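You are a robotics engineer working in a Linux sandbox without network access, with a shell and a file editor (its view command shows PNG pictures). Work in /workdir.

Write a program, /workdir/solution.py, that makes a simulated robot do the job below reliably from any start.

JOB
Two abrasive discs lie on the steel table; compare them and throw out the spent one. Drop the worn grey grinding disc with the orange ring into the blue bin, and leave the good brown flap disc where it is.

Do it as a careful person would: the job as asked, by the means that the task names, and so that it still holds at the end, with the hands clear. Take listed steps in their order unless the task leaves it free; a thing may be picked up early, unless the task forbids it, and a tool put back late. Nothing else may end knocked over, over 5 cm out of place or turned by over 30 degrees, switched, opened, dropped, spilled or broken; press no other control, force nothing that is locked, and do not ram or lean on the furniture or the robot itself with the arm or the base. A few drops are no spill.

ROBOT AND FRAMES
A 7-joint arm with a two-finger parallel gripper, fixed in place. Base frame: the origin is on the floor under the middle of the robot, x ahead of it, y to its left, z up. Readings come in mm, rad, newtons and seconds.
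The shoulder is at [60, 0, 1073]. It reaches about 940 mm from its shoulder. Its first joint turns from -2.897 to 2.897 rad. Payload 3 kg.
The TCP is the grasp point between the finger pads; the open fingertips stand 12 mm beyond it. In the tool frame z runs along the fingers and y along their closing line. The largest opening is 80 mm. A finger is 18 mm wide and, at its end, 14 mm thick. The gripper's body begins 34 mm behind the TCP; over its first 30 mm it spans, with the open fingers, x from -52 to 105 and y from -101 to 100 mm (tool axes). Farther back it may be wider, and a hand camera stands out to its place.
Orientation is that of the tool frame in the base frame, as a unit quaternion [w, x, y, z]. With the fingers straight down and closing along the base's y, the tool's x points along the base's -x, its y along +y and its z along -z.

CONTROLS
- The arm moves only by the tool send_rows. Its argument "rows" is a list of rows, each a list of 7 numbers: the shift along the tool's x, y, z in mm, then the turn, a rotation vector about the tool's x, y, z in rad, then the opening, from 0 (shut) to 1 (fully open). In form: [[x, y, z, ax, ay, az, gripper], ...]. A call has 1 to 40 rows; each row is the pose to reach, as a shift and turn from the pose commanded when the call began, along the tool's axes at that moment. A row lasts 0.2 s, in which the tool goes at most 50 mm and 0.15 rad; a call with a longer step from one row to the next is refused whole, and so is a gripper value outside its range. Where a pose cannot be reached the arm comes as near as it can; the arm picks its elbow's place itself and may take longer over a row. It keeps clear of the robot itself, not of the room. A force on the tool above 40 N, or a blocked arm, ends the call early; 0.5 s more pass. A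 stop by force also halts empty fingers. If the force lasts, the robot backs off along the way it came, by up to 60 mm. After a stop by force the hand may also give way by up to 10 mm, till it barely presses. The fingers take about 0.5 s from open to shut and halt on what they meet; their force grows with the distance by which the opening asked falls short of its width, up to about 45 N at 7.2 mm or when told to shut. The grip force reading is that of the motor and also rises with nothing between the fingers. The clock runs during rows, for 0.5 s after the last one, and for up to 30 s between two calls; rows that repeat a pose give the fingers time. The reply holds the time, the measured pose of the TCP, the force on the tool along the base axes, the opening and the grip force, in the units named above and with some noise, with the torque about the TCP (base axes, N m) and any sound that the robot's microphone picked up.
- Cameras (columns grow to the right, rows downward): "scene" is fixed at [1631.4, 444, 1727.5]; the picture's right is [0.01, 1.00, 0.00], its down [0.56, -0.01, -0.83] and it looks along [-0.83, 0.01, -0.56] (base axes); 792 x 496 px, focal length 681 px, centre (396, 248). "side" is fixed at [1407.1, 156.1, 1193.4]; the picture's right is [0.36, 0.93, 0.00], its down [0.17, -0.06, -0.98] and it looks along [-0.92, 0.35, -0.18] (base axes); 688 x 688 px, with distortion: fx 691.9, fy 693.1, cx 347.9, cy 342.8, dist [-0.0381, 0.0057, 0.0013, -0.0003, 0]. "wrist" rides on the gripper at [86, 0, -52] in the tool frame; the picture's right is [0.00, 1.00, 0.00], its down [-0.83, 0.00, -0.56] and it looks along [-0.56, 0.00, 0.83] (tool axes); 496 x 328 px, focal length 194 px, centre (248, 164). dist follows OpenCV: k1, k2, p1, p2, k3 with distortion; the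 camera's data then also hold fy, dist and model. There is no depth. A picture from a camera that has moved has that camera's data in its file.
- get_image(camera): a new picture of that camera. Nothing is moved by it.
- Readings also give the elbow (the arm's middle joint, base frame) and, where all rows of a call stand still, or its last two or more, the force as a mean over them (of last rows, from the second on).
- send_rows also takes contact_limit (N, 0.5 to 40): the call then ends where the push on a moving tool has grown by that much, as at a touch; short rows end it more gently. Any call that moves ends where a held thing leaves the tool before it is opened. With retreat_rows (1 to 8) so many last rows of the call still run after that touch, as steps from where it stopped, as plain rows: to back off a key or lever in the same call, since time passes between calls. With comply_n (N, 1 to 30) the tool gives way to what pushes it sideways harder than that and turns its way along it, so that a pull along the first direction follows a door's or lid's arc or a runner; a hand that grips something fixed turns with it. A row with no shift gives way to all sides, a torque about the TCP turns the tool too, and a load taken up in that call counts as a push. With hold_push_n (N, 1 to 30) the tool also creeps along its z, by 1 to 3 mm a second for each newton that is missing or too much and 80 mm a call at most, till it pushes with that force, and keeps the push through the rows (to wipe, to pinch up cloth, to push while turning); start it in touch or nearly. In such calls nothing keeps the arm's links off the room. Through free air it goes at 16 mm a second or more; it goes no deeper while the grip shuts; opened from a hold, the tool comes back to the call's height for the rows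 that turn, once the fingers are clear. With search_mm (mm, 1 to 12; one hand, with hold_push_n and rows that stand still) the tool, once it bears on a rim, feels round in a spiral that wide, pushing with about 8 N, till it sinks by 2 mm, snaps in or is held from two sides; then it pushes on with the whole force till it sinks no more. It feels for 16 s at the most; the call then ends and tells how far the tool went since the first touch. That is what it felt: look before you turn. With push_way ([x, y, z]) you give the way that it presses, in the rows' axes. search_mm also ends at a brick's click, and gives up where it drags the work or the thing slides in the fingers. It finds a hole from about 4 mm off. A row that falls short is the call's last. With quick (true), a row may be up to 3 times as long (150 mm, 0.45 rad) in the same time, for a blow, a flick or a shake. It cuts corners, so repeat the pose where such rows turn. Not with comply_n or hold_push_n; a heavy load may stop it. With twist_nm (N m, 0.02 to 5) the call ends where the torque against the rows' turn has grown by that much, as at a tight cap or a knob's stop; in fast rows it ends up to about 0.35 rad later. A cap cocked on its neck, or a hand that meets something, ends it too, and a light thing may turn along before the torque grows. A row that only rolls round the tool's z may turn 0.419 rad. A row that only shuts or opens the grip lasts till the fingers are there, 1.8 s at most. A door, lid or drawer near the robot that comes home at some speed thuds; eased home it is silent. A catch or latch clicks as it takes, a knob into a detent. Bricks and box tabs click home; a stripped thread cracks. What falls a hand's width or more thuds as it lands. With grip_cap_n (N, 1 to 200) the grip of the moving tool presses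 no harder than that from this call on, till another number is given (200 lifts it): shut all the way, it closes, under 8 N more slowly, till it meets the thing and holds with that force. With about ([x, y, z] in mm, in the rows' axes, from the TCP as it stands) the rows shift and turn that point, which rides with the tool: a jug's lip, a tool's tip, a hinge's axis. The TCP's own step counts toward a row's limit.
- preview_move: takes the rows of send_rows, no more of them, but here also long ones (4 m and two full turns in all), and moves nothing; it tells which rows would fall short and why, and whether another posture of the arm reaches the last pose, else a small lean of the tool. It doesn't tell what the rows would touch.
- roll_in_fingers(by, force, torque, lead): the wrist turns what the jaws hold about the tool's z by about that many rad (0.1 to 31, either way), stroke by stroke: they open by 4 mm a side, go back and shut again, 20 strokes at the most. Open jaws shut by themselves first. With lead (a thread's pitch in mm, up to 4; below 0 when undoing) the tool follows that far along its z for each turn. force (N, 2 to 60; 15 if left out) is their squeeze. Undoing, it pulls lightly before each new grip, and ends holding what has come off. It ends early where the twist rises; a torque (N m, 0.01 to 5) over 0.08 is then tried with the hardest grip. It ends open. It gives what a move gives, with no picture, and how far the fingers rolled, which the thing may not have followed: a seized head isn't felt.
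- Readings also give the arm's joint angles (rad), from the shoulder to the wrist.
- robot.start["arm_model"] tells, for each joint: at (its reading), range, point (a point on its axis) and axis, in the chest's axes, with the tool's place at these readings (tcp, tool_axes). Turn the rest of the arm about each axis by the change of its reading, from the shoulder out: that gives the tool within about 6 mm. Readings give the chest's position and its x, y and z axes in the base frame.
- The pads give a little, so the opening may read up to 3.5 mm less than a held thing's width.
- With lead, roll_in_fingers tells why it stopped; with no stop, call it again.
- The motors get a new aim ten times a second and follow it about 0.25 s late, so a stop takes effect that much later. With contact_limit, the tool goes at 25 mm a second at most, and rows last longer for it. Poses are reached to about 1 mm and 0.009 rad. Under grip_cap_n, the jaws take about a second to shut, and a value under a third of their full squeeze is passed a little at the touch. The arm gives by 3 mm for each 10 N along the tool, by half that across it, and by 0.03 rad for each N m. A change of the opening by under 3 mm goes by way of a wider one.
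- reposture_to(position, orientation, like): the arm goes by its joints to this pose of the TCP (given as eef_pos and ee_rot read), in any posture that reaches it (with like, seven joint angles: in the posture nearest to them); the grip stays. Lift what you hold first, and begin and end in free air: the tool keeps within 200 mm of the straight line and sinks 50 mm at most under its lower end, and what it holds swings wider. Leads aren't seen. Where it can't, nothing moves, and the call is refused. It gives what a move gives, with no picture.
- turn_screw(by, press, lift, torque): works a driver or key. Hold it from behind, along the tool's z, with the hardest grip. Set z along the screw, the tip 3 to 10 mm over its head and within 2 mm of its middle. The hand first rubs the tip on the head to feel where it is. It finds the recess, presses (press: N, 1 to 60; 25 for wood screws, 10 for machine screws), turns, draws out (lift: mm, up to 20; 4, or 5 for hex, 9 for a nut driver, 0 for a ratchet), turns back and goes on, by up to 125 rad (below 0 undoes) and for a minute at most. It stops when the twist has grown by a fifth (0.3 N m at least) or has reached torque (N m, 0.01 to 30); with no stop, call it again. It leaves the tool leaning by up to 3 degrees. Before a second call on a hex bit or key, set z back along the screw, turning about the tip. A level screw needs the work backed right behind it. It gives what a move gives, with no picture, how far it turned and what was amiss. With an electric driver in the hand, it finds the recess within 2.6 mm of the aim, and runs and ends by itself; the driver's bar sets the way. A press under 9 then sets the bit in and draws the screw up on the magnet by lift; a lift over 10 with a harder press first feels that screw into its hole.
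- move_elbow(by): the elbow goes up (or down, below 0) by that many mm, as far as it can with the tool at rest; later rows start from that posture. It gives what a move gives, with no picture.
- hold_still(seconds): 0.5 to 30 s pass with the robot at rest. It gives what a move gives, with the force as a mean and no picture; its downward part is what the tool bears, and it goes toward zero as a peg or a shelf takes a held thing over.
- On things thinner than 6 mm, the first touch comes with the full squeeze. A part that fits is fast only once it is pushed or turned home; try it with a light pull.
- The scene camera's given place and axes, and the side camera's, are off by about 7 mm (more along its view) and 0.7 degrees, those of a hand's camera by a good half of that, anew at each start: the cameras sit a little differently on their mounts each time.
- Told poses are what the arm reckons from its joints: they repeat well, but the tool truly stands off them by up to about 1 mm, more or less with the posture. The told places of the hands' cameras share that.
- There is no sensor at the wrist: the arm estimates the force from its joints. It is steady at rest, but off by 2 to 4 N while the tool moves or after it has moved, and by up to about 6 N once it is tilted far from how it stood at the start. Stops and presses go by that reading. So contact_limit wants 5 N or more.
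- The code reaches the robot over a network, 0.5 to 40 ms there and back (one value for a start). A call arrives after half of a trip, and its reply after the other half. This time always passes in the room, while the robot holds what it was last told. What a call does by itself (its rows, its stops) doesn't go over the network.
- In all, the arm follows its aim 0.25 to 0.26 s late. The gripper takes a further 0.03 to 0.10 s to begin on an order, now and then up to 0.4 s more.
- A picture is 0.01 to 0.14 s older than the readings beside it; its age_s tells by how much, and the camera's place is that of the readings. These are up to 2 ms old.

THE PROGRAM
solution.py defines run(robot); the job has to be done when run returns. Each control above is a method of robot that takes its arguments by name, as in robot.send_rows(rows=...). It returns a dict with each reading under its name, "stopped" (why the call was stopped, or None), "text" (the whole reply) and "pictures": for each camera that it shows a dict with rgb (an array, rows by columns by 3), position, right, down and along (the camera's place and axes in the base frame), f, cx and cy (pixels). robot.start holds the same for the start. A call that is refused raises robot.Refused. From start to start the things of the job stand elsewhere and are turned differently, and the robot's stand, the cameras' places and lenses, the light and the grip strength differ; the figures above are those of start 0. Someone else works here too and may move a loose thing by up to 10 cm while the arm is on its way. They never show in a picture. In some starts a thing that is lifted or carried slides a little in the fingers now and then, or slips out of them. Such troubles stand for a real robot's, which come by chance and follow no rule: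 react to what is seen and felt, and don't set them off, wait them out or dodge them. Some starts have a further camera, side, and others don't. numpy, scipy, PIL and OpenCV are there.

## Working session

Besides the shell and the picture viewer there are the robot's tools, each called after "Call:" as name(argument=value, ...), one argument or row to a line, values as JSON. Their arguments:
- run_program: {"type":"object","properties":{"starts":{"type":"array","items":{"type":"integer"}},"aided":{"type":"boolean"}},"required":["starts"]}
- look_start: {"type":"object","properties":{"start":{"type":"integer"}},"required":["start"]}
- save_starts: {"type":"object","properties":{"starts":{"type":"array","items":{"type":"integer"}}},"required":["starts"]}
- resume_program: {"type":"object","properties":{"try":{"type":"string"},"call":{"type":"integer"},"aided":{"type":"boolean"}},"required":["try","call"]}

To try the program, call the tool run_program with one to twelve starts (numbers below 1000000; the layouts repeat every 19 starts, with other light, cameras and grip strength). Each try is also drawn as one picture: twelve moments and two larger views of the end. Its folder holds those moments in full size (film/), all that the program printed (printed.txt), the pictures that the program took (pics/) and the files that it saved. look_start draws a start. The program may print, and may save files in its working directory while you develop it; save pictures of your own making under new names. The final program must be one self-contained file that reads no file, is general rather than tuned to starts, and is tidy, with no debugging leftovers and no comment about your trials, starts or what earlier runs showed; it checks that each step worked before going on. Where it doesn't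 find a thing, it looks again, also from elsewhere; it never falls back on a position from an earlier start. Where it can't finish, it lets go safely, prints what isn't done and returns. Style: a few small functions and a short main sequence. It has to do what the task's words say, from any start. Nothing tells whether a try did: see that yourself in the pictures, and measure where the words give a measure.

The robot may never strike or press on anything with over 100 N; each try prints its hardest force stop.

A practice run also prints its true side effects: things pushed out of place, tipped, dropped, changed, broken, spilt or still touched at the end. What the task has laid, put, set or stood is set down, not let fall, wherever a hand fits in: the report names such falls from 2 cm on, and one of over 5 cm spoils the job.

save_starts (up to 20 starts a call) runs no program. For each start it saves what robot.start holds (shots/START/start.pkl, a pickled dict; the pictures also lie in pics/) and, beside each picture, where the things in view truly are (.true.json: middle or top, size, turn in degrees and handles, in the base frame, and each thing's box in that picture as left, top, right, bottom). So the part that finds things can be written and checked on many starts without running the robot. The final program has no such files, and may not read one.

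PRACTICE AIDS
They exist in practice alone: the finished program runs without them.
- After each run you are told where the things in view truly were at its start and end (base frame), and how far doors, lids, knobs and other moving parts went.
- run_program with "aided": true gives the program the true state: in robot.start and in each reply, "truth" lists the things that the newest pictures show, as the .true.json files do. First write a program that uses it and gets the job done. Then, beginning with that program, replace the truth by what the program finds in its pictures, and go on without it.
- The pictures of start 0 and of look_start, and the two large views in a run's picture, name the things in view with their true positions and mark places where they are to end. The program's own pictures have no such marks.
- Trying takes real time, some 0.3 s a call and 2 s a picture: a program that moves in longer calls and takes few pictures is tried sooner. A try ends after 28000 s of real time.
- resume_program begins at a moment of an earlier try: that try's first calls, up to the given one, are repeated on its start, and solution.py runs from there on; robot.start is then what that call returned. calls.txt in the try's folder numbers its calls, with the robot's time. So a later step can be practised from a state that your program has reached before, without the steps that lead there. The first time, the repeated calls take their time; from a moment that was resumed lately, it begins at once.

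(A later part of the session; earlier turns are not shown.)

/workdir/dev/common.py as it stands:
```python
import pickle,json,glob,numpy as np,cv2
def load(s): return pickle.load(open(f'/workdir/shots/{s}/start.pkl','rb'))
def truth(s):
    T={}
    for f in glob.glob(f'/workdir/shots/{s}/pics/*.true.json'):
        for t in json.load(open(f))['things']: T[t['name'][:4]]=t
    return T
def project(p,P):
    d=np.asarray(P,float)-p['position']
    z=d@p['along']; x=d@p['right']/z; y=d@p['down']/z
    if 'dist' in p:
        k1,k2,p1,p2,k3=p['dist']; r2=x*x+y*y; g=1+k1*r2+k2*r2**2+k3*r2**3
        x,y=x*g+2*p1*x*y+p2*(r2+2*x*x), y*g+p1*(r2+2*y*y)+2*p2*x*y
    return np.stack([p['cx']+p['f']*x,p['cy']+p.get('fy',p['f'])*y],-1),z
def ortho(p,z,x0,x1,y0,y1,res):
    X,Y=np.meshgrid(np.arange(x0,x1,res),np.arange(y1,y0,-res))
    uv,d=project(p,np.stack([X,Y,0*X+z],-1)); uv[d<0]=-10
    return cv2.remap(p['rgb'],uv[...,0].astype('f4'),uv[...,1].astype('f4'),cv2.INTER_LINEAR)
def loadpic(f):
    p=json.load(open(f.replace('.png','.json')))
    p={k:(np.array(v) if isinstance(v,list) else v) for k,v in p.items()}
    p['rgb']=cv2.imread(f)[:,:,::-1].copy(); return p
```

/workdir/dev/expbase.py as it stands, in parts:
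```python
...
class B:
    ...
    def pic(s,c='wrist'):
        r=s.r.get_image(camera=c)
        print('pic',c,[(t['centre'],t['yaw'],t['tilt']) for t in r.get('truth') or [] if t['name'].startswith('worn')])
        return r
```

View /tmp/o.png

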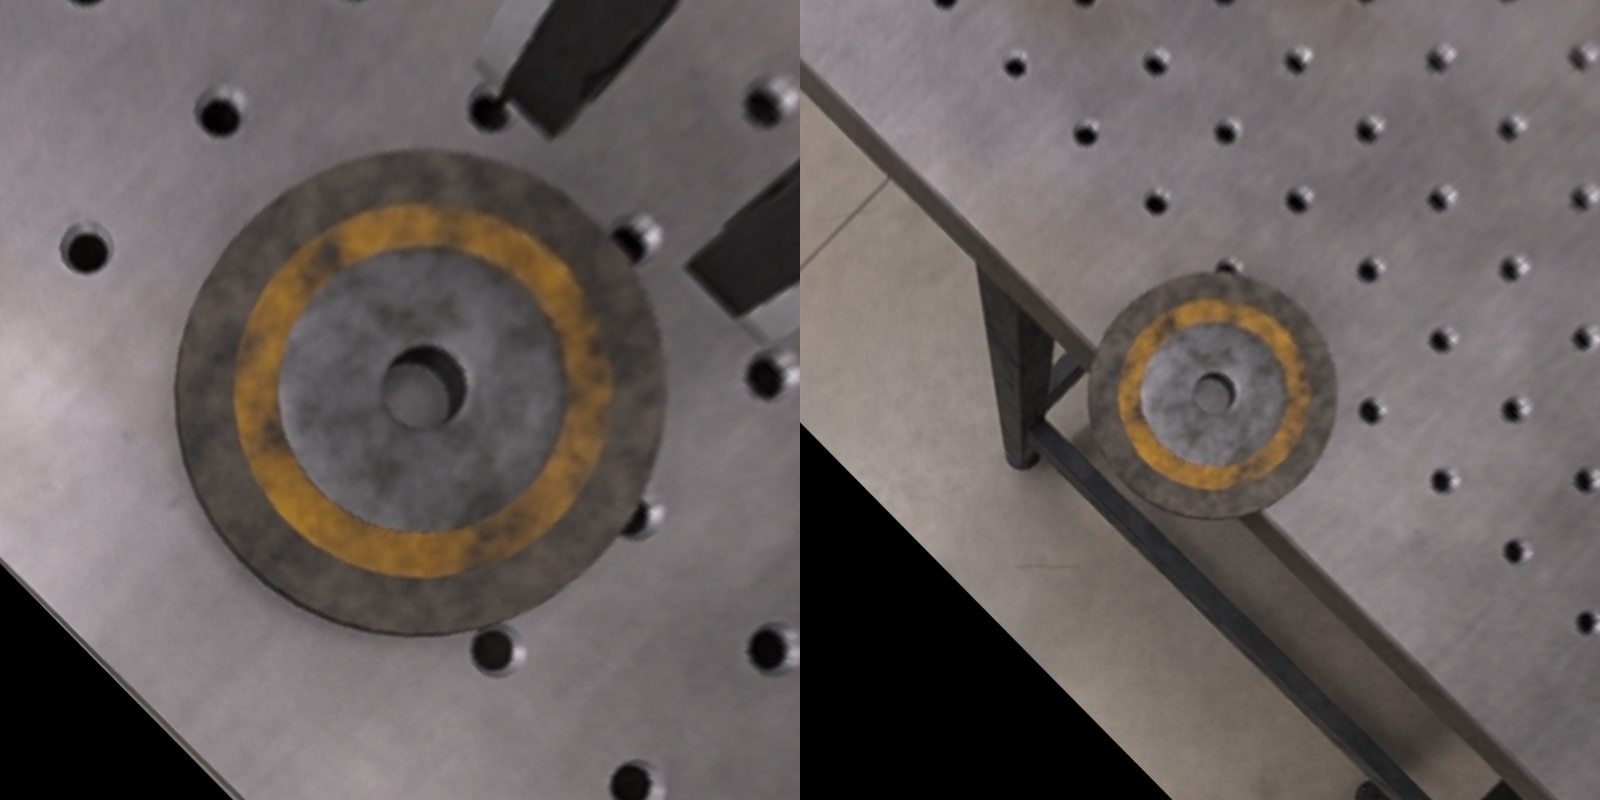

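```bash
cd /workdir; cat > dev/vis.py <<'E'
import cv2
import numpy as np
from scipy.optimize import least_squares

UP = np.array([0.0, 0.0, 1.0])
SHOULDER = np.array([60.0, 0.0, 1073.0])
TABLE_Z = 800.0
DISC_R, DISC_H, RING_R, RING_H = 61.5, 9.5, 41.5, 7.0
BIN_L, BIN_W, BIN_H = 235.0, 150.0, 125.0

def unit(angle):
    return np.stack([np.cos(angle), np.sin(angle), np.zeros_like(angle)], -1)

def azimuth(v):
    return np.arctan2(v[1], v[0])

def at_height(p, z):
    return np.array([p[0], p[1], z])

def project(pic, points):
    d = points - pic["position"]
    depth = np.maximum(d @ pic["along"], 1e-3)
    x, y = (np.clip(d @ pic[k] / depth, -3, 3) for k in ("right", "down"))
    k1, k2, p1, p2, k3 = pic.get("dist", np.zeros(5))
    r2 = x * x + y * y
    gain = 1 + r2 * (k1 + r2 * (k2 + r2 * k3))
    u = x * gain + 2 * p1 * x * y + p2 * (r2 + 2 * x * x)
    v = y * gain + p1 * (r2 + 2 * y * y) + 2 * p2 * x * y
    return np.stack([pic["cx"] + pic["f"] * u, pic["cy"] + pic.get("fy", pic["f"]) * v], -1)

def sample(pic, image, points):
    return cv2.remap(image, project(pic, points).astype(np.float32), None, cv2.INTER_LINEAR, borderValue=np.nan)

def channels(pic):
    return cv2.split(cv2.GaussianBlur(pic["rgb"].astype(np.float32), (0, 0), 0.7))

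def grid(centre, span, step):
    axis = np.arange(-span, span + step, step)
    x, y = np.meshgrid(axis, axis)
    return centre + np.stack([x, y, 0 * x], -1)

def ring_match(pic, near, span, step):
    r, g, b = channels(pic)
    points = grid(near, span + DISC_R, step)
    yellow = sample(pic, (g - b) / (r + g + b + 20), points)
    yellow = cv2.GaussianBlur(yellow, (0, 0), 2.0 / step)
    def shifted(radius, angle):
        dx, dy, _ = unit(angle) * radius / step
        return cv2.warpAffine(yellow, np.float32([[1, 0, -dx], [0, 1, -dy]]), yellow.shape, borderValue=np.nan)
    contrast = np.nan_to_num([shifted(RING_R, a) - np.maximum(shifted(RING_R - 11, a), shifted(RING_R + 11, a))
                for a in np.arange(24) * np.pi / 12])
    score = np.sort(contrast, 0)[4:16].mean(0)
    best = np.unravel_index(score.argmax(), score.shape)
    return points[best], score[best]

def find_disc(pic, near, span, z=TABLE_Z+RING_H):
    centre, score = ring_match(pic, at_height(near, z), span, 3.0)
    return ring_match(pic, centre, 5, 0.5)

def find_edge(pic, disc, dbg=False):
    light = np.log(sum(channels(pic)) + 20)
    offsets, along = np.arange(-380.0, 40.0), np.arange(-240.0, 241.0, 12)
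    angles = azimuth(disc - SHOULDER) + np.radians(np.arange(-55, 55, 0.4))
    def steps(angle):
        points = at_height(disc, TABLE_Z) + offsets[:, None, None] * unit(angle) + along[:, None] * unit(angle + np.pi / 2)
        band = sample(pic, light, points)
        return np.median(np.nan_to_num(band[4:] - band[:-4]), axis=1)
    table = np.array([steps(a) for a in angles])
    k = table.max(1).argmax()
    line = table[k]
    peaks = [i for i in range(1, len(line) - 1) if line[i] > 0.1 and line[i] >= line[i - 1:i + 2].max()]
    if dbg: return [(offsets[i+2],round(float(line[i]),2)) for i in range(1,len(line)-1) if line[i]>0.04 and line[i]>=line[i-1:i+2].max()],np.degrees(angles[k])
    if not peaks: return None
    n = unit(angles[k])
    return n, n @ disc + offsets[peaks[-1] + 2]

def bin_corners(centre, angle, taper=0):
    return np.array([centre + unit(angle) * a * (BIN_L-taper*(h==0)) / 2 + unit(angle + np.pi / 2) * b * (BIN_W-taper*(h==0)) / 2 + UP * h
                     for a in (-1, 1) for b in (-1, 1) for h in (0, BIN_H)])

def blue_mask(pic):
    r, g, b = channels(pic)
    return cv2.morphologyEx(((b - r) / (b + r + 20) > 0.28).astype(np.uint8), cv2.MORPH_OPEN, np.ones((2, 2)))

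def find_bin(pic, taper=0):
    blue = blue_mask(pic)
    count, labels, stats, _ = cv2.connectedComponentsWithStats(cv2.dilate(blue, np.ones((21, 21))))
    if count < 2: return None
    rows, cols = np.nonzero(blue * (labels == np.bincount(labels[blue > 0]).argmax()))
    pixels = np.c_[cols, rows]
    ways = unit(np.arange(48) * np.pi / 24)[:, :2].T
    outline = (pixels @ ways).max(0)
    u, v = (pixels.mean(0) - (pic["cx"], pic["cy"])) / pic["f"]
    ray = pic["along"] + u * pic["right"] + v * pic["down"]
    guess = pic["position"] + ray * (TABLE_Z + BIN_H / 2 - pic["position"][2]) / ray[2]
    scale = (guess - pic["position"]) @ pic["along"] / pic["f"]
    def misfit(p):
        return ((project(pic, bin_corners(at_height(p, TABLE_Z), p[2],taper)) @ ways).max(0) - outline) * scale
    fit = min((least_squares(misfit, [*guess[:2], a], loss="cauchy", f_scale=4, x_scale=[1, 1, 0.01]) for a in np.arange(6) * np.pi / 6), key=lambda f: f.cost)
    return at_height(fit.x, TABLE_Z), fit.x[2], np.median(abs(fit.fun)), np.mean(fit.fun)
E
cat > dev/t1.py <<'E'
import sys,time; sys.path.insert(0,'dev')
from common import *; from vis import *
np.set_printoptions(precision=1,suppress=True,linewidth=200)
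for s in range(19):
    st=load(s);T=truth(s);d=np.array(T['worn']['centre']);b=np.array(T['offc']['centre'])
    for c,p in st['pictures'].items():
        t0=time.time();ctr,sc=find_disc(p,SHOULDER,1100);t1=time.time()
        r=find_bin(p)
        print(s,c.ljust(5),'disc',(ctr-d)[:2],'%.3f'%sc,'| bin',(r[0]-b)[:2],'%.1f'%((np.degrees(r[1])-T['offc']['yaw'])%180-90),'res %.1f %.1f'%r[2:],'t %.1f %.1f'%(t1-t0,time.time()-t1), find_edge(p,d,True) if c=='wrist' else '')
E
python3 dev/t1.py 2>&1 | sed 's/np.float64//g'
```

```text
0 scene disc [-27.5  29.5] 0.046 | bin [-11.7  16.4] 1.5 res 4.2 13.6 t 0.4 0.1 
0 wrist disc [  1. -10.] 0.088 | bin [30.1  0.4] 3.7 res 5.0 6.3 t 0.3 0.1 ([((-198.0), 0.1), ((-111.0), 0.52)], (45.14470312816096))
0 side  disc [  3.5 -10.5] 0.034 | bin [-13.7  -0.6] 1.0 res 4.1 3.6 t 0.3 0.1 
1 scene disc [-10.  -1.] 0.071 | bin [-18.9  16.4] -1.5 res 7.5 6.8 t 0.3 0.1 
1 wrist disc [ -1.5 -12. ] 0.091 | bin [15.5  2.1] 0.6 res 4.9 5.0 t 0.3 0.1 ([((-191.0), 0.53)], (44.73046583529125))
1 side  disc [-11.5  -0.5] 0.097 | bin [-0.7 -2.2] -3.1 res 2.8 3.7 t 0.3 0.1 
2 scene disc [ 2. -2.] 0.110 | bin [  3.9 -12.1] 0.8 res 5.2 5.4 t 0.3 0.1 
2 wrist disc [-5.5  2. ] 0.070 | bin [35.8 11.9] 14.0 res 8.2 13.7 t 0.2 0.1 ([((-119.0), 0.28), ((-57.0), 0.49)], (45.00977245160003))
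2 side  disc [ -7.5 -11.5] 0.098 | bin [ -2.2 -18.5] -6.0 res 4.7 3.9 t 0.3 0.1 
3 scene disc [ 6. -6.] 0.094 | bin [ -1.4 -29.5] 1.1 res 11.8 11.6 t 0.3 0.1 
3 wrist disc [302.5 -77. ] 0.009 | bin [25.1  7.6] -2.3 res 7.3 9.8 t 0.4 0.1 ([], (120.49529603929673))
3 side  disc [-15.5  14. ] 0.055 | bin [-8.  11.1] 0.3 res 2.7 2.2 t 0.3 0.1 
4 scene disc [-7.   0.5] 0.095 | bin [-21.2 -29.2] 3.8 res 5.1 10.5 t 0.3 0.1 
4 wrist disc [-11.   2.] 0.048 | bin [  6. -25.] 41.8 res 12.3 11.9 t 0.3 0.1 ([((-191.0), 0.4)], (44.405909779691115))
4 side  disc [-7.   1.5] 0.076 | bin [ 4.  -6.6] 1.1 res 5.7 6.9 t 0.3 0.1 
5 scene disc [-23.   -2.5] 0.105 | bin [-12.8  -3.2] -7.0 res 7.6 8.3 t 0.4 0.1 
5 wrist disc [-5.5 -1. ] 0.016 | bin [17.8 17.8] -5.9 res 7.3 13.3 t 0.3 0.1 ([], (110.706741925249))
5 side  disc [-4.5 -1. ] 0.103 | bin [ -0.5 -11.7] 1.1 res 4.8 5.2 t 0.3 0.1 
6 scene disc [  7.  -13.5] 0.101 | bin [ 2.6 17.3] 2.6 res 5.9 9.8 t 0.3 0.1 
6 wrist disc [ 3.5 -2. ] 0.078 | bin [ 50.  -15.2] -81.3 res 2.7 16.8 t 0.2 0.1 ([((-231.0), 0.18), ((-148.0), 0.48)], (44.42753497858176))
6 side  disc [-6.5 -2. ] 0.102 | bin [-12.1 -14.9] -0.6 res 3.9 3.2 t 0.4 0.1 
7 scene disc [-9.5 17.5] 0.093 | bin [-5.1  9.3] 0.9 res 3.3 7.7 t 0.3 0.1 
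7 wrist disc [-7.5 -8. ] 0.081 | bin [12.8  2.1] 1.4 res 5.1 6.5 t 0.3 0.1 ([((-201.0), 0.21), ((-159.0), 0.46)], (44.834887850711816))
7 side  disc [ 3. -7.] 0.094 | bin [ 14.8 -26.4] 7.7 res 2.7 2.3 t 0.3 0.1 
8 scene disc [-7.  1.] 0.095 | bin [-35.3 -22.7] -0.0 res 9.1 11.9 t 0.3 0.2 
8 wrist disc [259.5 -82.5] 0.006 | bin [63.9  6.2] -2.1 res 9.2 10.9 t 0.3 0.1 ([], (132.5257845657439))
8 side  disc [ 1.  -2.5] 0.104 | bin [11.1 -8.1] -0.0 res 4.7 5.6 t 0.3 0.1 
9 scene disc [25. 12.] 0.072 | bin [ 0.7 12. ] 4.9 res 7.4 8.5 t 0.3 0.1 
9 wrist disc [370.   4.] 0.006 | bin [28.2 20.8] -1.0 res 6.8 9.3 t 0.3 0.1 ([], (119.92800165745354))
9 side  disc [-0.5 -7.5] 0.085 | bin [ -0.4 -15.3] 3.4 res 5.0 4.9 t 0.3 0.1 
10 scene disc [-1.  2.] 0.098 | bin [-20.5   5.1] 6.1 res 9.7 8.9 t 0.3 0.1 
10 wrist disc [276.   13.5] 0.006 | bin [23.3 13.9] -1.5 res 5.3 10.1 t 0.3 0.1 ([], (115.08421415931313))
10 side  disc [1. 9.] 0.108 | bin [14.7  5. ] 4.9 res 2.6 2.5 t 0.3 0.1 
11 scene disc [-21.5   1. ] 0.107 | bin [-30.1   8.2] 0.0 res 5.7 6.6 t 0.3 0.1 
11 wrist disc [-3. -5.] 0.083 | bin [19.7 10.2] 6.1 res 4.6 9.1 t 0.2 0.1 ([((-231.0), 0.06), ((-218.0), 0.3), ((-93.0), 0.49)], (45.04370154585584))
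11 side  disc [-1. 10.] 0.104 | bin [5. 3.] -7.1 res 3.5 3.5 t 0.3 0.1 
12 scene disc [-12.  13.] 0.082 | bin [-23.6  29. ] -0.7 res 6.6 8.9 t 0.3 0.1 
12 wrist disc [-6.5  2.5] 0.089 | bin [14.6 -0.8] 3.6 res 5.0 6.2 t 0.3 0.1 ([((-159.0), 0.23), ((-120.0), 0.58)], (44.889335041907444))
12 side  disc [10.  5.] 0.086 | bin [-3.5 -0.1] 0.5 res 5.8 5.0 t 0.3 0.1 
13 scene disc [11.5 -3. ] 0.073 | bin [-25.4  29.7] 9.1 res 7.1 14.2 t 0.2 0.1 
13 wrist disc [-11.   -9.5] 0.053 | bin [20.2 -8.8] 9.8 res 3.6 7.5 t 0.2 0.1 ([((-289.0), 0.34), ((-162.0), 0.38)], (44.635044489185184))
13 side  disc [ -8.5 -11.5] 0.067 | bin [-26.5  26.7] -1.6 res 1.8 4.1 t 0.3 0.1 
14 scene disc [  7.5 -19.5] 0.104 | bin [-28.9  -7.2] 9.6 res 5.1 10.7 t 0.2 0.1 
14 wrist disc [246.5   0.5] 0.012 | bin [14.4  7.4] -0.6 res 6.8 8.0 t 0.2 0.1 ([], (118.12711840739546))
14 side  disc [4.5 0.5] 0.089 | bin [ -9.  -13.5] 2.3 res 5.5 6.2 t 0.3 0.1 
15 scene disc [11.5 -0.5] 0.104 | bin [20.9 -2.5] -0.2 res 4.6 4.6 t 0.3 0.1 
15 wrist disc [ -1.  -19.5] 0.039 | bin [-12.9 -34.1] 0.3 res 9.9 12.8 t 0.2 0.1 ([((-122.0), 0.58)], (44.71421777802196))
15 side  disc [-2. -5.] 0.095 | bin [ -4.2 -12.5] 3.0 res 2.9 2.8 t 0.2 0.1 
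16 scene disc [12.  5.] 0.093 | bin [ -4.3 -38.6] -0.2 res 6.0 14.9 t 0.3 0.1 
16 wrist disc [ -4.5 -11.5] 0.067 | bin [18.4  7. ] -6.0 res 7.8 12.0 t 0.2 0.1 ([((-322.0), 0.07), ((-308.0), 0.36), ((-183.0), 0.44), ((-105.0), 0.04)], (44.679259488424194))
16 side  disc [12.  -3.5] 0.088 | bin [ 21.  -15.1] 0.0 res 3.6 3.0 t 0.3 0.1 
17 scene disc [11.5 -2. ] 0.108 | bin [-11.   -1.3] 0.7 res 5.4 8.2 t 0.2 0.1 
17 wrist disc [-8.5 -3. ] 0.071 | bin [5.9 4.7] 4.7 res 3.0 4.0 t 0.2 0.1 ([((-177.0), 0.41)], (44.78331340656336))
17 side  disc [ 4.  -4.5] 0.109 | bin [ 12.8 -19.1] -2.5 res 2.6 2.0 t 0.2 0.1 
18 scene disc [12.5 -4. ] 0.094 | bin [ 8.2 35.1] -4.6 res 7.2 11.2 t 0.2 0.1 
18 wrist disc [-7.  -5.5] 0.054 | bin [15.4  2.2] 7.2 res 5.4 5.6 t 0.2 0.1 ([((-243.0), 0.07), ((-227.0), 0.38), ((-75.0), 0.44)], (44.9561373857332))
18 side  disc [0.  0.5] 0.046 | bin [-0.4  7.3] -9.7 res 4.9 6.4 t 0.3 0.1 
```

```bash
cd /workdir; cat > dev/t2.py <<'E'
import sys,time; sys.path.insert(0,'dev')
from common import *; from vis import *
ims=[]
L=[(load(s)['pictures'][c],s) for s,c in [(1,'scene'),(3,'scene'),(15,'scene'),(6,'side'),(10,'side'),(14,'side'),(9,'wrist'),(6,'wrist'),(12,'side'),(8,'side')]]+[(loadpic(f'runs/005_start0/pics/0{k}_wrist.png'),0) for k in (68,89)]
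for p,s in L:
    T=truth(s)['offc'];C=bin_corners(at_height(T['centre'],800),np.radians(T['yaw']+90))
    uv=project(p,C);c=(uv.max(0)+uv.min(0))/2;w=int((uv.max(0)-uv.min(0)).max()*1.15)
    k=480/w;M=np.float32([[k,0,240-k*c[0]],[0,k,240-k*c[1]]])
    im=cv2.warpAffine((255*(p['rgb'][:,:,::-1]/255.)**0.75).astype('u1'),M,(480,480),flags=cv2.INTER_CUBIC)
    m=cv2.warpAffine(blue_mask(p)*255,M,(480,480))>128
    cv2.drawContours(im,cv2.findContours(m.astype('u1'),cv2.RETR_EXTERNAL,cv2.CHAIN_APPROX_NONE)[0],-1,(0,0,255),1)
    q=((uv-c)*k+240).astype(int)
    for i in range(8):
        for j in (1,2,4):
            if i^j>i: cv2.line(im,tuple(q[i]),tuple(q[i^j]),(0,255,0),1)
    ims.append(im)
cv2.imwrite('/tmp/o.png',np.vstack([np.hstack(ims[i:i+4]) for i in range(0,12,4)]))
E
python3 dev/t2.py
```

```text
(no output)
```

View /tmp/o.png

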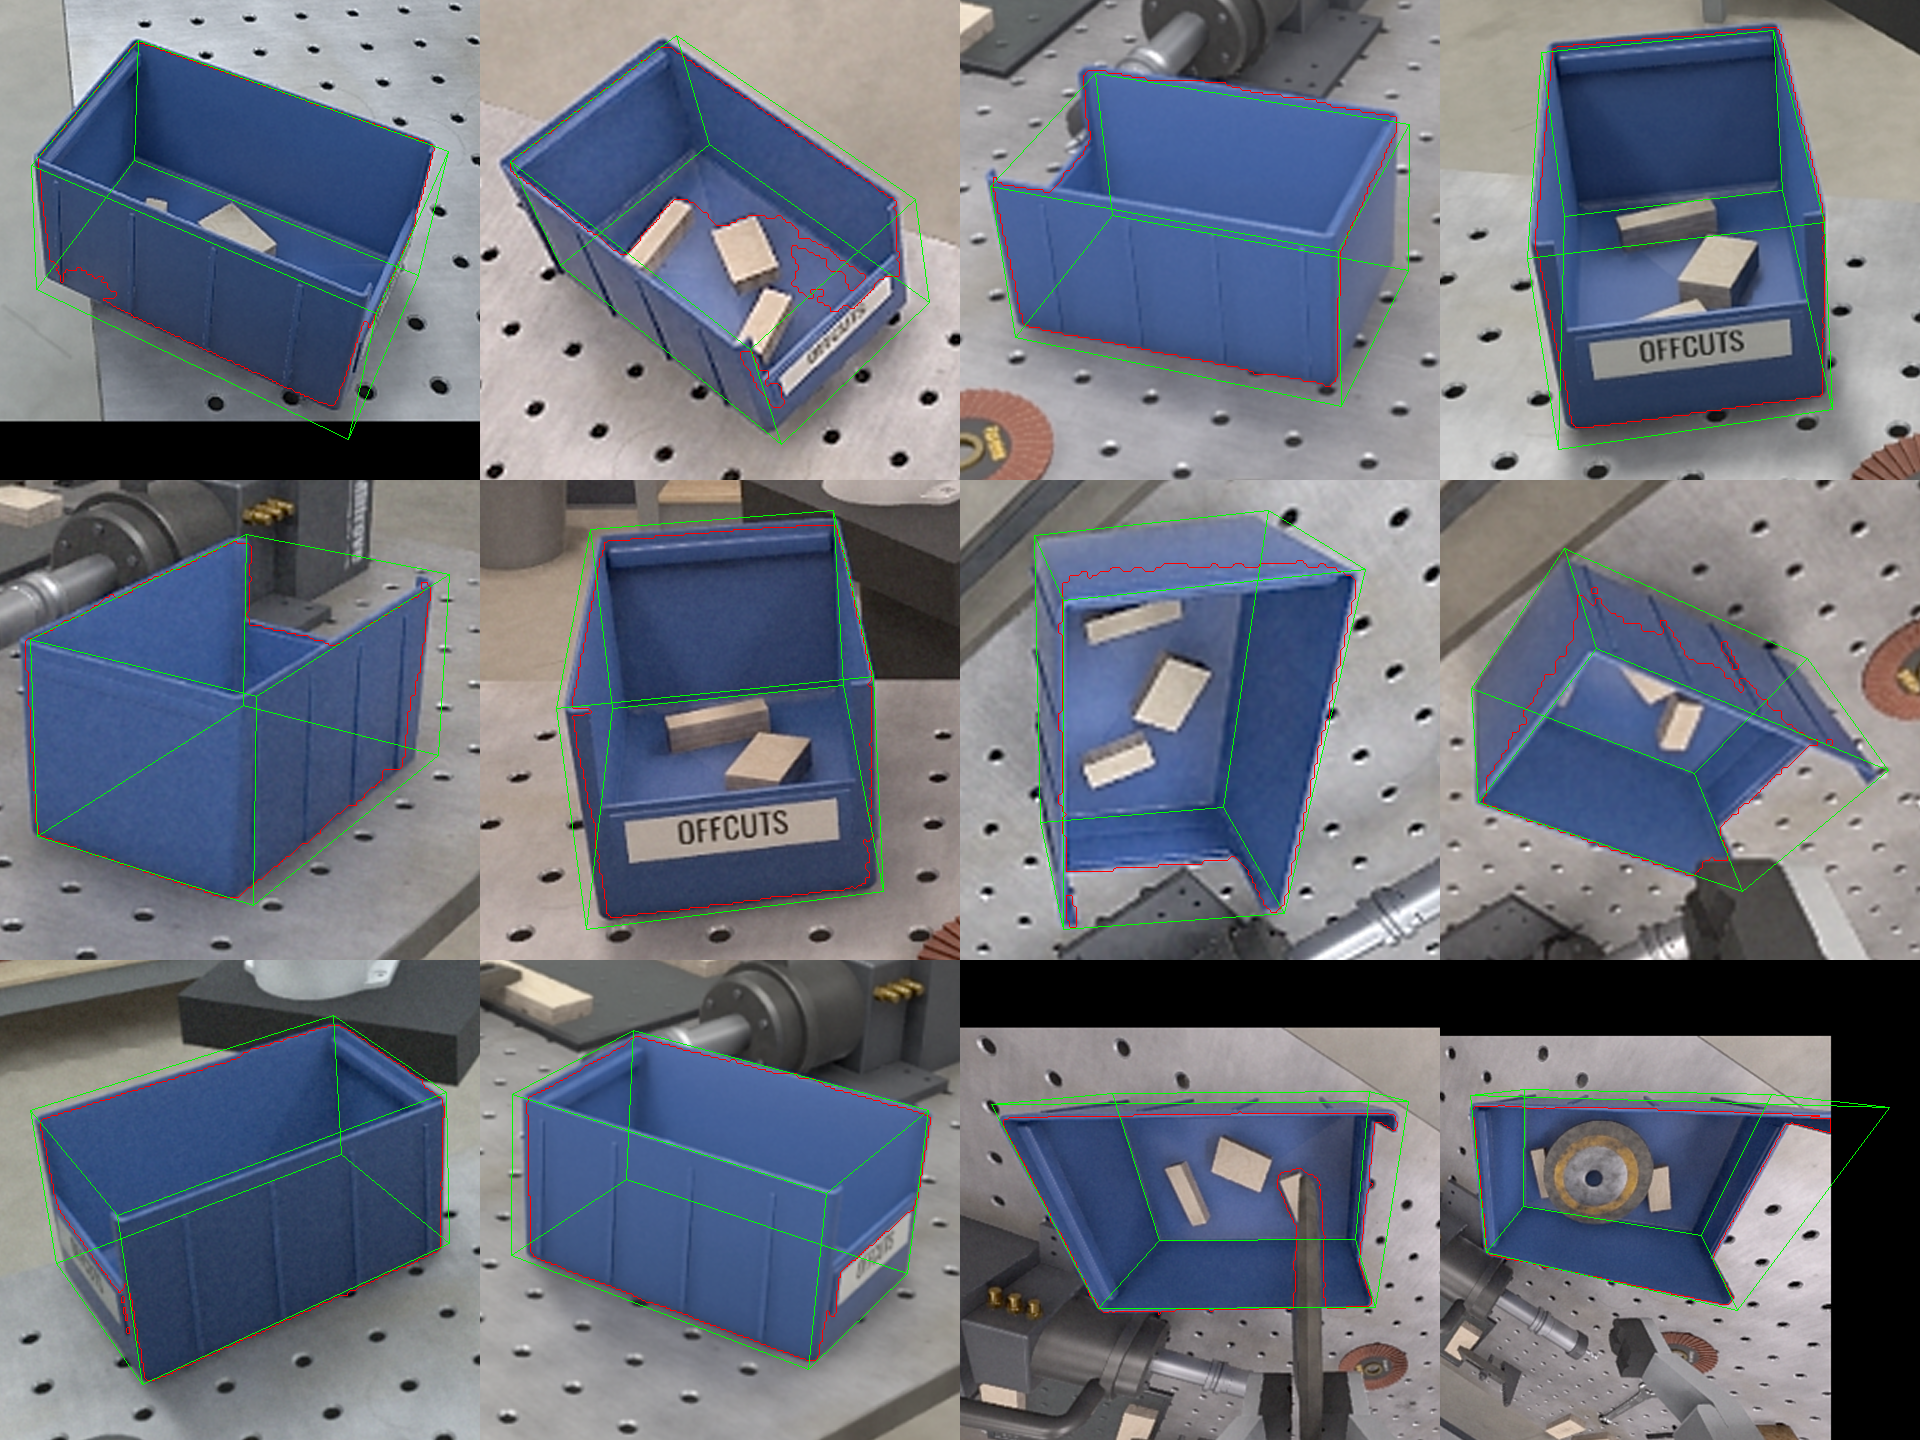

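```bash
cd /workdir; cat >> dev/vis.py <<'E'

from scipy.spatial import ConvexHull
BIN_RIM=np.array([232.,147.]); BIN_FOOT=np.array([222.,136.]); TH=0.13
def bin_corners(centre, angle, taper=0):
    axes = unit(np.array([angle, angle + np.pi / 2]))
    signs = np.array([[1, 1], [1, -1], [-1, -1], [-1, 1]]) / 2
    return centre + np.vstack([signs * BIN_RIM @ axes + UP * BIN_H, signs * BIN_FOOT @ axes])

def blue_mask(pic):
    r, g, b = channels(pic)
    blue = (b - np.maximum(r, g*0)) / (b + r + 20)
    blue -= np.median(blue)
    core = cv2.morphologyEx(np.uint8(blue > 0.3), cv2.MORPH_OPEN, np.ones((3, 3)))
    if core.sum()<300: return None
    _, labels = cv2.connectedComponents(cv2.morphologyEx(np.uint8(blue > TH), cv2.MORPH_OPEN, np.ones((2, 2))))
    votes = np.bincount(labels[core > 0])
    return np.uint8(np.isin(labels, np.nonzero(votes > 0.1 * votes.max())[0]))

def outside(points, corners):
    sides = ConvexHull(corners).equations
    return (points @ sides[:, :2].T + sides[:, 2]).max(1)

def bin_outline(pic):
    mask = blue_mask(pic)
    if mask is None: return None
    outline = np.vstack(cv2.findContours(mask, cv2.RETR_EXTERNAL, cv2.CHAIN_APPROX_NONE)[0])[:, 0]
    mid=outline.mean(0)
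    keep = (outside(outline, outline) > -2) & (outline > 1).all(1) & (outline < np.array(mask.shape[::-1]) - 2).all(1)
    return outline[keep],mid

def find_bin(pic, taper=0):
    outline,mid=bin_outline(pic)
    u, v = (mid - (pic["cx"], pic["cy"])) / pic["f"]
    ray = pic["along"] + u * pic["right"] + v * pic["down"]
    depth = (TABLE_Z + BIN_H / 2 - pic["position"][2]) / ray[2]
    guess = pic["position"] + ray * depth
    def misfit(p):
        return outside(outline, project(pic, bin_corners(at_height(p, TABLE_Z), p[2]))) * depth / pic["f"]
    fit = min((least_squares(misfit, [*guess[:2], a], loss="soft_l1", f_scale=1.5, x_scale=[1, 1, 0.01]) for a in np.arange(6) * np.pi / 6), key=lambda f: f.cost)
    return at_height(fit.x, TABLE_Z), fit.x[2], np.mean(abs(fit.fun)), np.mean(fit.fun)
E
cat > dev/t3.py <<'E'
import sys,time; sys.path.insert(0,'dev')
from common import *; from vis import *
import vis
np.set_printoptions(precision=1,suppress=True,linewidth=200)
for s in range(19):
    st=load(s);T=truth(s);b=np.array(T['offc']['centre']);o=''
    for c,p in st['pictures'].items():
        r=find_bin(p)
        o+=f"{c} {(r[0]-b)[:2]} %.1f res %.1f %.1f".ljust(45)%((np.degrees(r[1])-T['offc']['yaw'])%180-90,*r[2:])+' | '
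    print(s,o)
T=truth(0);b=np.array(T['offc']['centre'])
for k in (68,70,74,87,89):
    r=find_bin(loadpic(f'runs/005_start0/pics/0{k}_wrist.png'));print(k,(r[0]-b)[:2],(np.degrees(r[1])-T['offc']['yaw'])%180-90,r[2:])
E
python3 dev/t3.py; python3 dev/t2.py
```

```text
0 scene [-10.9  16. ] -0.7 res 1.6 1.4        | wrist [9.1 0.8] -0.5 res 2.5 2.1            | side [ 1.1 -3.9] 0.3 res 0.9 0.2           | 
1 scene [-6.8  4.6] 0.5 res 1.8 -1.8          | wrist [ 0.3 -1.4] -0.1 res 2.0 1.6          | side [-19.1   0.2] 0.3 res 0.8 0.0         | 
2 scene [-8.8 -2.9] 0.4 res 1.1 0.4          | wrist [-1.6  7.2] 1.2 res 1.4 0.4          | side [-5.4 -3.3] 0.7 res 0.5 0.1           | 
3 scene [ 7.4 -0.4] 0.5 res 1.1 0.9          | wrist [-2.4 -3.2] -0.1 res 1.3 -1.1          | side [-1.2  1.9] -0.7 res 1.7 1.5           | 
4 scene [-8.7  3.9] -0.1 res 1.2 0.9          | wrist [-6.1  4.5] -0.1 res 2.4 -0.7          | side [-14.2   3.4] -0.6 res 1.3 0.1         | 
5 scene [-26.7   2.7] 0.2 res 0.8 -0.4        | wrist [-4.6  5.9] -0.2 res 1.2 0.8          | side [-9.9  3.7] -0.2 res 0.7 -0.3           | 
6 scene [ 4.6 -7.7] -0.4 res 1.1 -0.5          | wrist [ 3.2 -0.9] -0.1 res 2.2 0.3          | side [-5.8 -3.8] -0.8 res 1.5 1.4           | 
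7 scene [-3.8  9.6] 0.1 res 1.1 1.0          | wrist [-2.8 -1.9] 0.3 res 2.0 1.5          | side [ 3.3 -5.3] -0.2 res 0.9 0.7           | 
8 scene [-4.2  3.8] -0.1 res 1.2 0.6          | wrist [ 6.4 -5.5] -0.0 res 1.8 1.5          | side [-3.9 -5.3] 0.5 res 0.9 0.6           | 
9 scene [16.5 15.9] -0.2 res 2.1 -2.0          | wrist [ 0.3 -0. ] 0.1 res 1.3 1.0          | side [ 3.6 -4.7] 0.8 res 0.7 0.6           | 
10 scene [-2.7  4.7] -0.9 res 1.1 -0.5          | wrist [7.9 4.7] -0.4 res 1.7 -0.6            | side [-3.9  9. ] -0.2 res 0.9 0.4           | 
11 scene [-15.    1.9] 0.6 res 1.2 1.0        | wrist [-1.5 -0.3] 0.0 res 1.1 0.2          | side [-4.6 12.8] -0.7 res 0.7 -0.5           | 
12 scene [-6.2  9.1] 0.0 res 0.9 0.7          | wrist [-2.9  3.5] 0.3 res 1.4 0.7          | side [7.8 6.8] 0.0 res 1.0 -0.4             | 
13 scene [11.8 -2.3] 0.7 res 1.5 1.1          | wrist [-8.6 -1.5] 0.0 res 1.6 0.1          | side [-6.8 -6.8] 0.9 res 1.1 0.4           | 
14 scene [  5.2 -13.9] -0.5 res 0.7 -0.4        | wrist [-5.3 -3.3] -0.5 res 1.4 0.4          | side [-1.5  5.6] -0.7 res 1.0 -0.7           | Traceback (most recent call last):
  File "/workdir/dev/t3.py", line 8, in <module>
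    r=find_bin(p)
  File "/workdir/dev/vis.py", line 139, in find_bin
    fit = min((least_squares(misfit, [*guess[:2], a], loss="soft_l1", f_scale=1.5, x_scale=[1, 1, 0.01]) for a in np.arange(6) * np.pi / 6), key=lambda f: f.cost)
  File "/workdir/dev/vis.py", line 139, in <genexpr>
    fit = min((least_squares(misfit, [*guess[:2], a], loss="soft_l1", f_scale=1.5, x_scale=[1, 1, 0.01]) for a in np.arange(6) * np.pi / 6), key=lambda f: f.cost)
               ~~~~~~~~~~~~~^^^^^^^^^^^^^^^^^^^^^^^^^^^^^^^^^^^^^^^^^^^^^^^^^^^^^^^^^^^^^^^^^^^^^^^^^^^^
    return func(*args, **kwargs)
    result = trf(vector_fun.fun, vector_fun.jac, x0, f0, J0, lb, ub, ftol, xtol,
                 gtol, max_nfev, x_scale, loss_function, tr_solver,
                 tr_options.copy(), verbose, callback=callback_wrapped)
    return trf_no_bounds(
        fun, jac, x0, f0, J0, ftol, xtol, gtol, max_nfev, x_scale,
        loss_function, tr_solver, tr_options, verbose, callback=callback)
    f_new = fun(x_new)
    self._update_fun()
    ~~~~~~~~~~~~~~~~^^
    self.f = self.fun_wrapped(xp_copy(self.x))
             ~~~~~~~~~~~~~~~~^^^^^^^^^^^^^^^^^
    return np.atleast_1d(self.fun(x))
                         ~~~~~~~~^^^
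    return self.f(x, *self.args, **self.kwargs)
           ~~~~~~^^^^^^^^^^^^^^^^^^^^^^^^^^^^^^
  File "/workdir/dev/vis.py", line 138, in misfit
    return outside(outline, project(pic, bin_corners(at_height(p, TABLE_Z), p[2]))) * depth / pic["f"]
           ~~~~~~~^^^^^^^^^^^^^^^^^^^^^^^^^^^^^^^^^^^^^^^^^^^^^^^^^^^^^^^^^^^^^^^^^
  File "/workdir/dev/vis.py", line 120, in outside
    sides = ConvexHull(corners).equations
            ~~~~~~~~~~^^^^^^^^^
  File "scipy/spatial/_qhull.pyx", line 2492, in scipy.spatial._qhull.ConvexHull.__init__
  File "scipy/spatial/_qhull.pyx", line 356, in scipy.spatial._qhull._Qhull.__init__
scipy.spatial._qhull.QhullError: QH6013 qhull input error: input is less than 2-dimensional since all points have the same x coordinate 829.4

While executing:  | qhull i Qt
Options selected for Qhull 2020.2.r 2020/08/31:
  run-id 541328289  incidence  Qtriangulate  _pre-merge  _zero-centrum
  _max-width 4.4e+02  Error-roundoff 7.1e-13  _one-merge 3.6e-12
  _near-inside 1.8e-11  Visible-distance 1.4e-12  U-max-coplanar 1.4e-12
  Width-outside 2.8e-12  _wide-facet 8.5e-12  _maxoutside 4.3e-12
```

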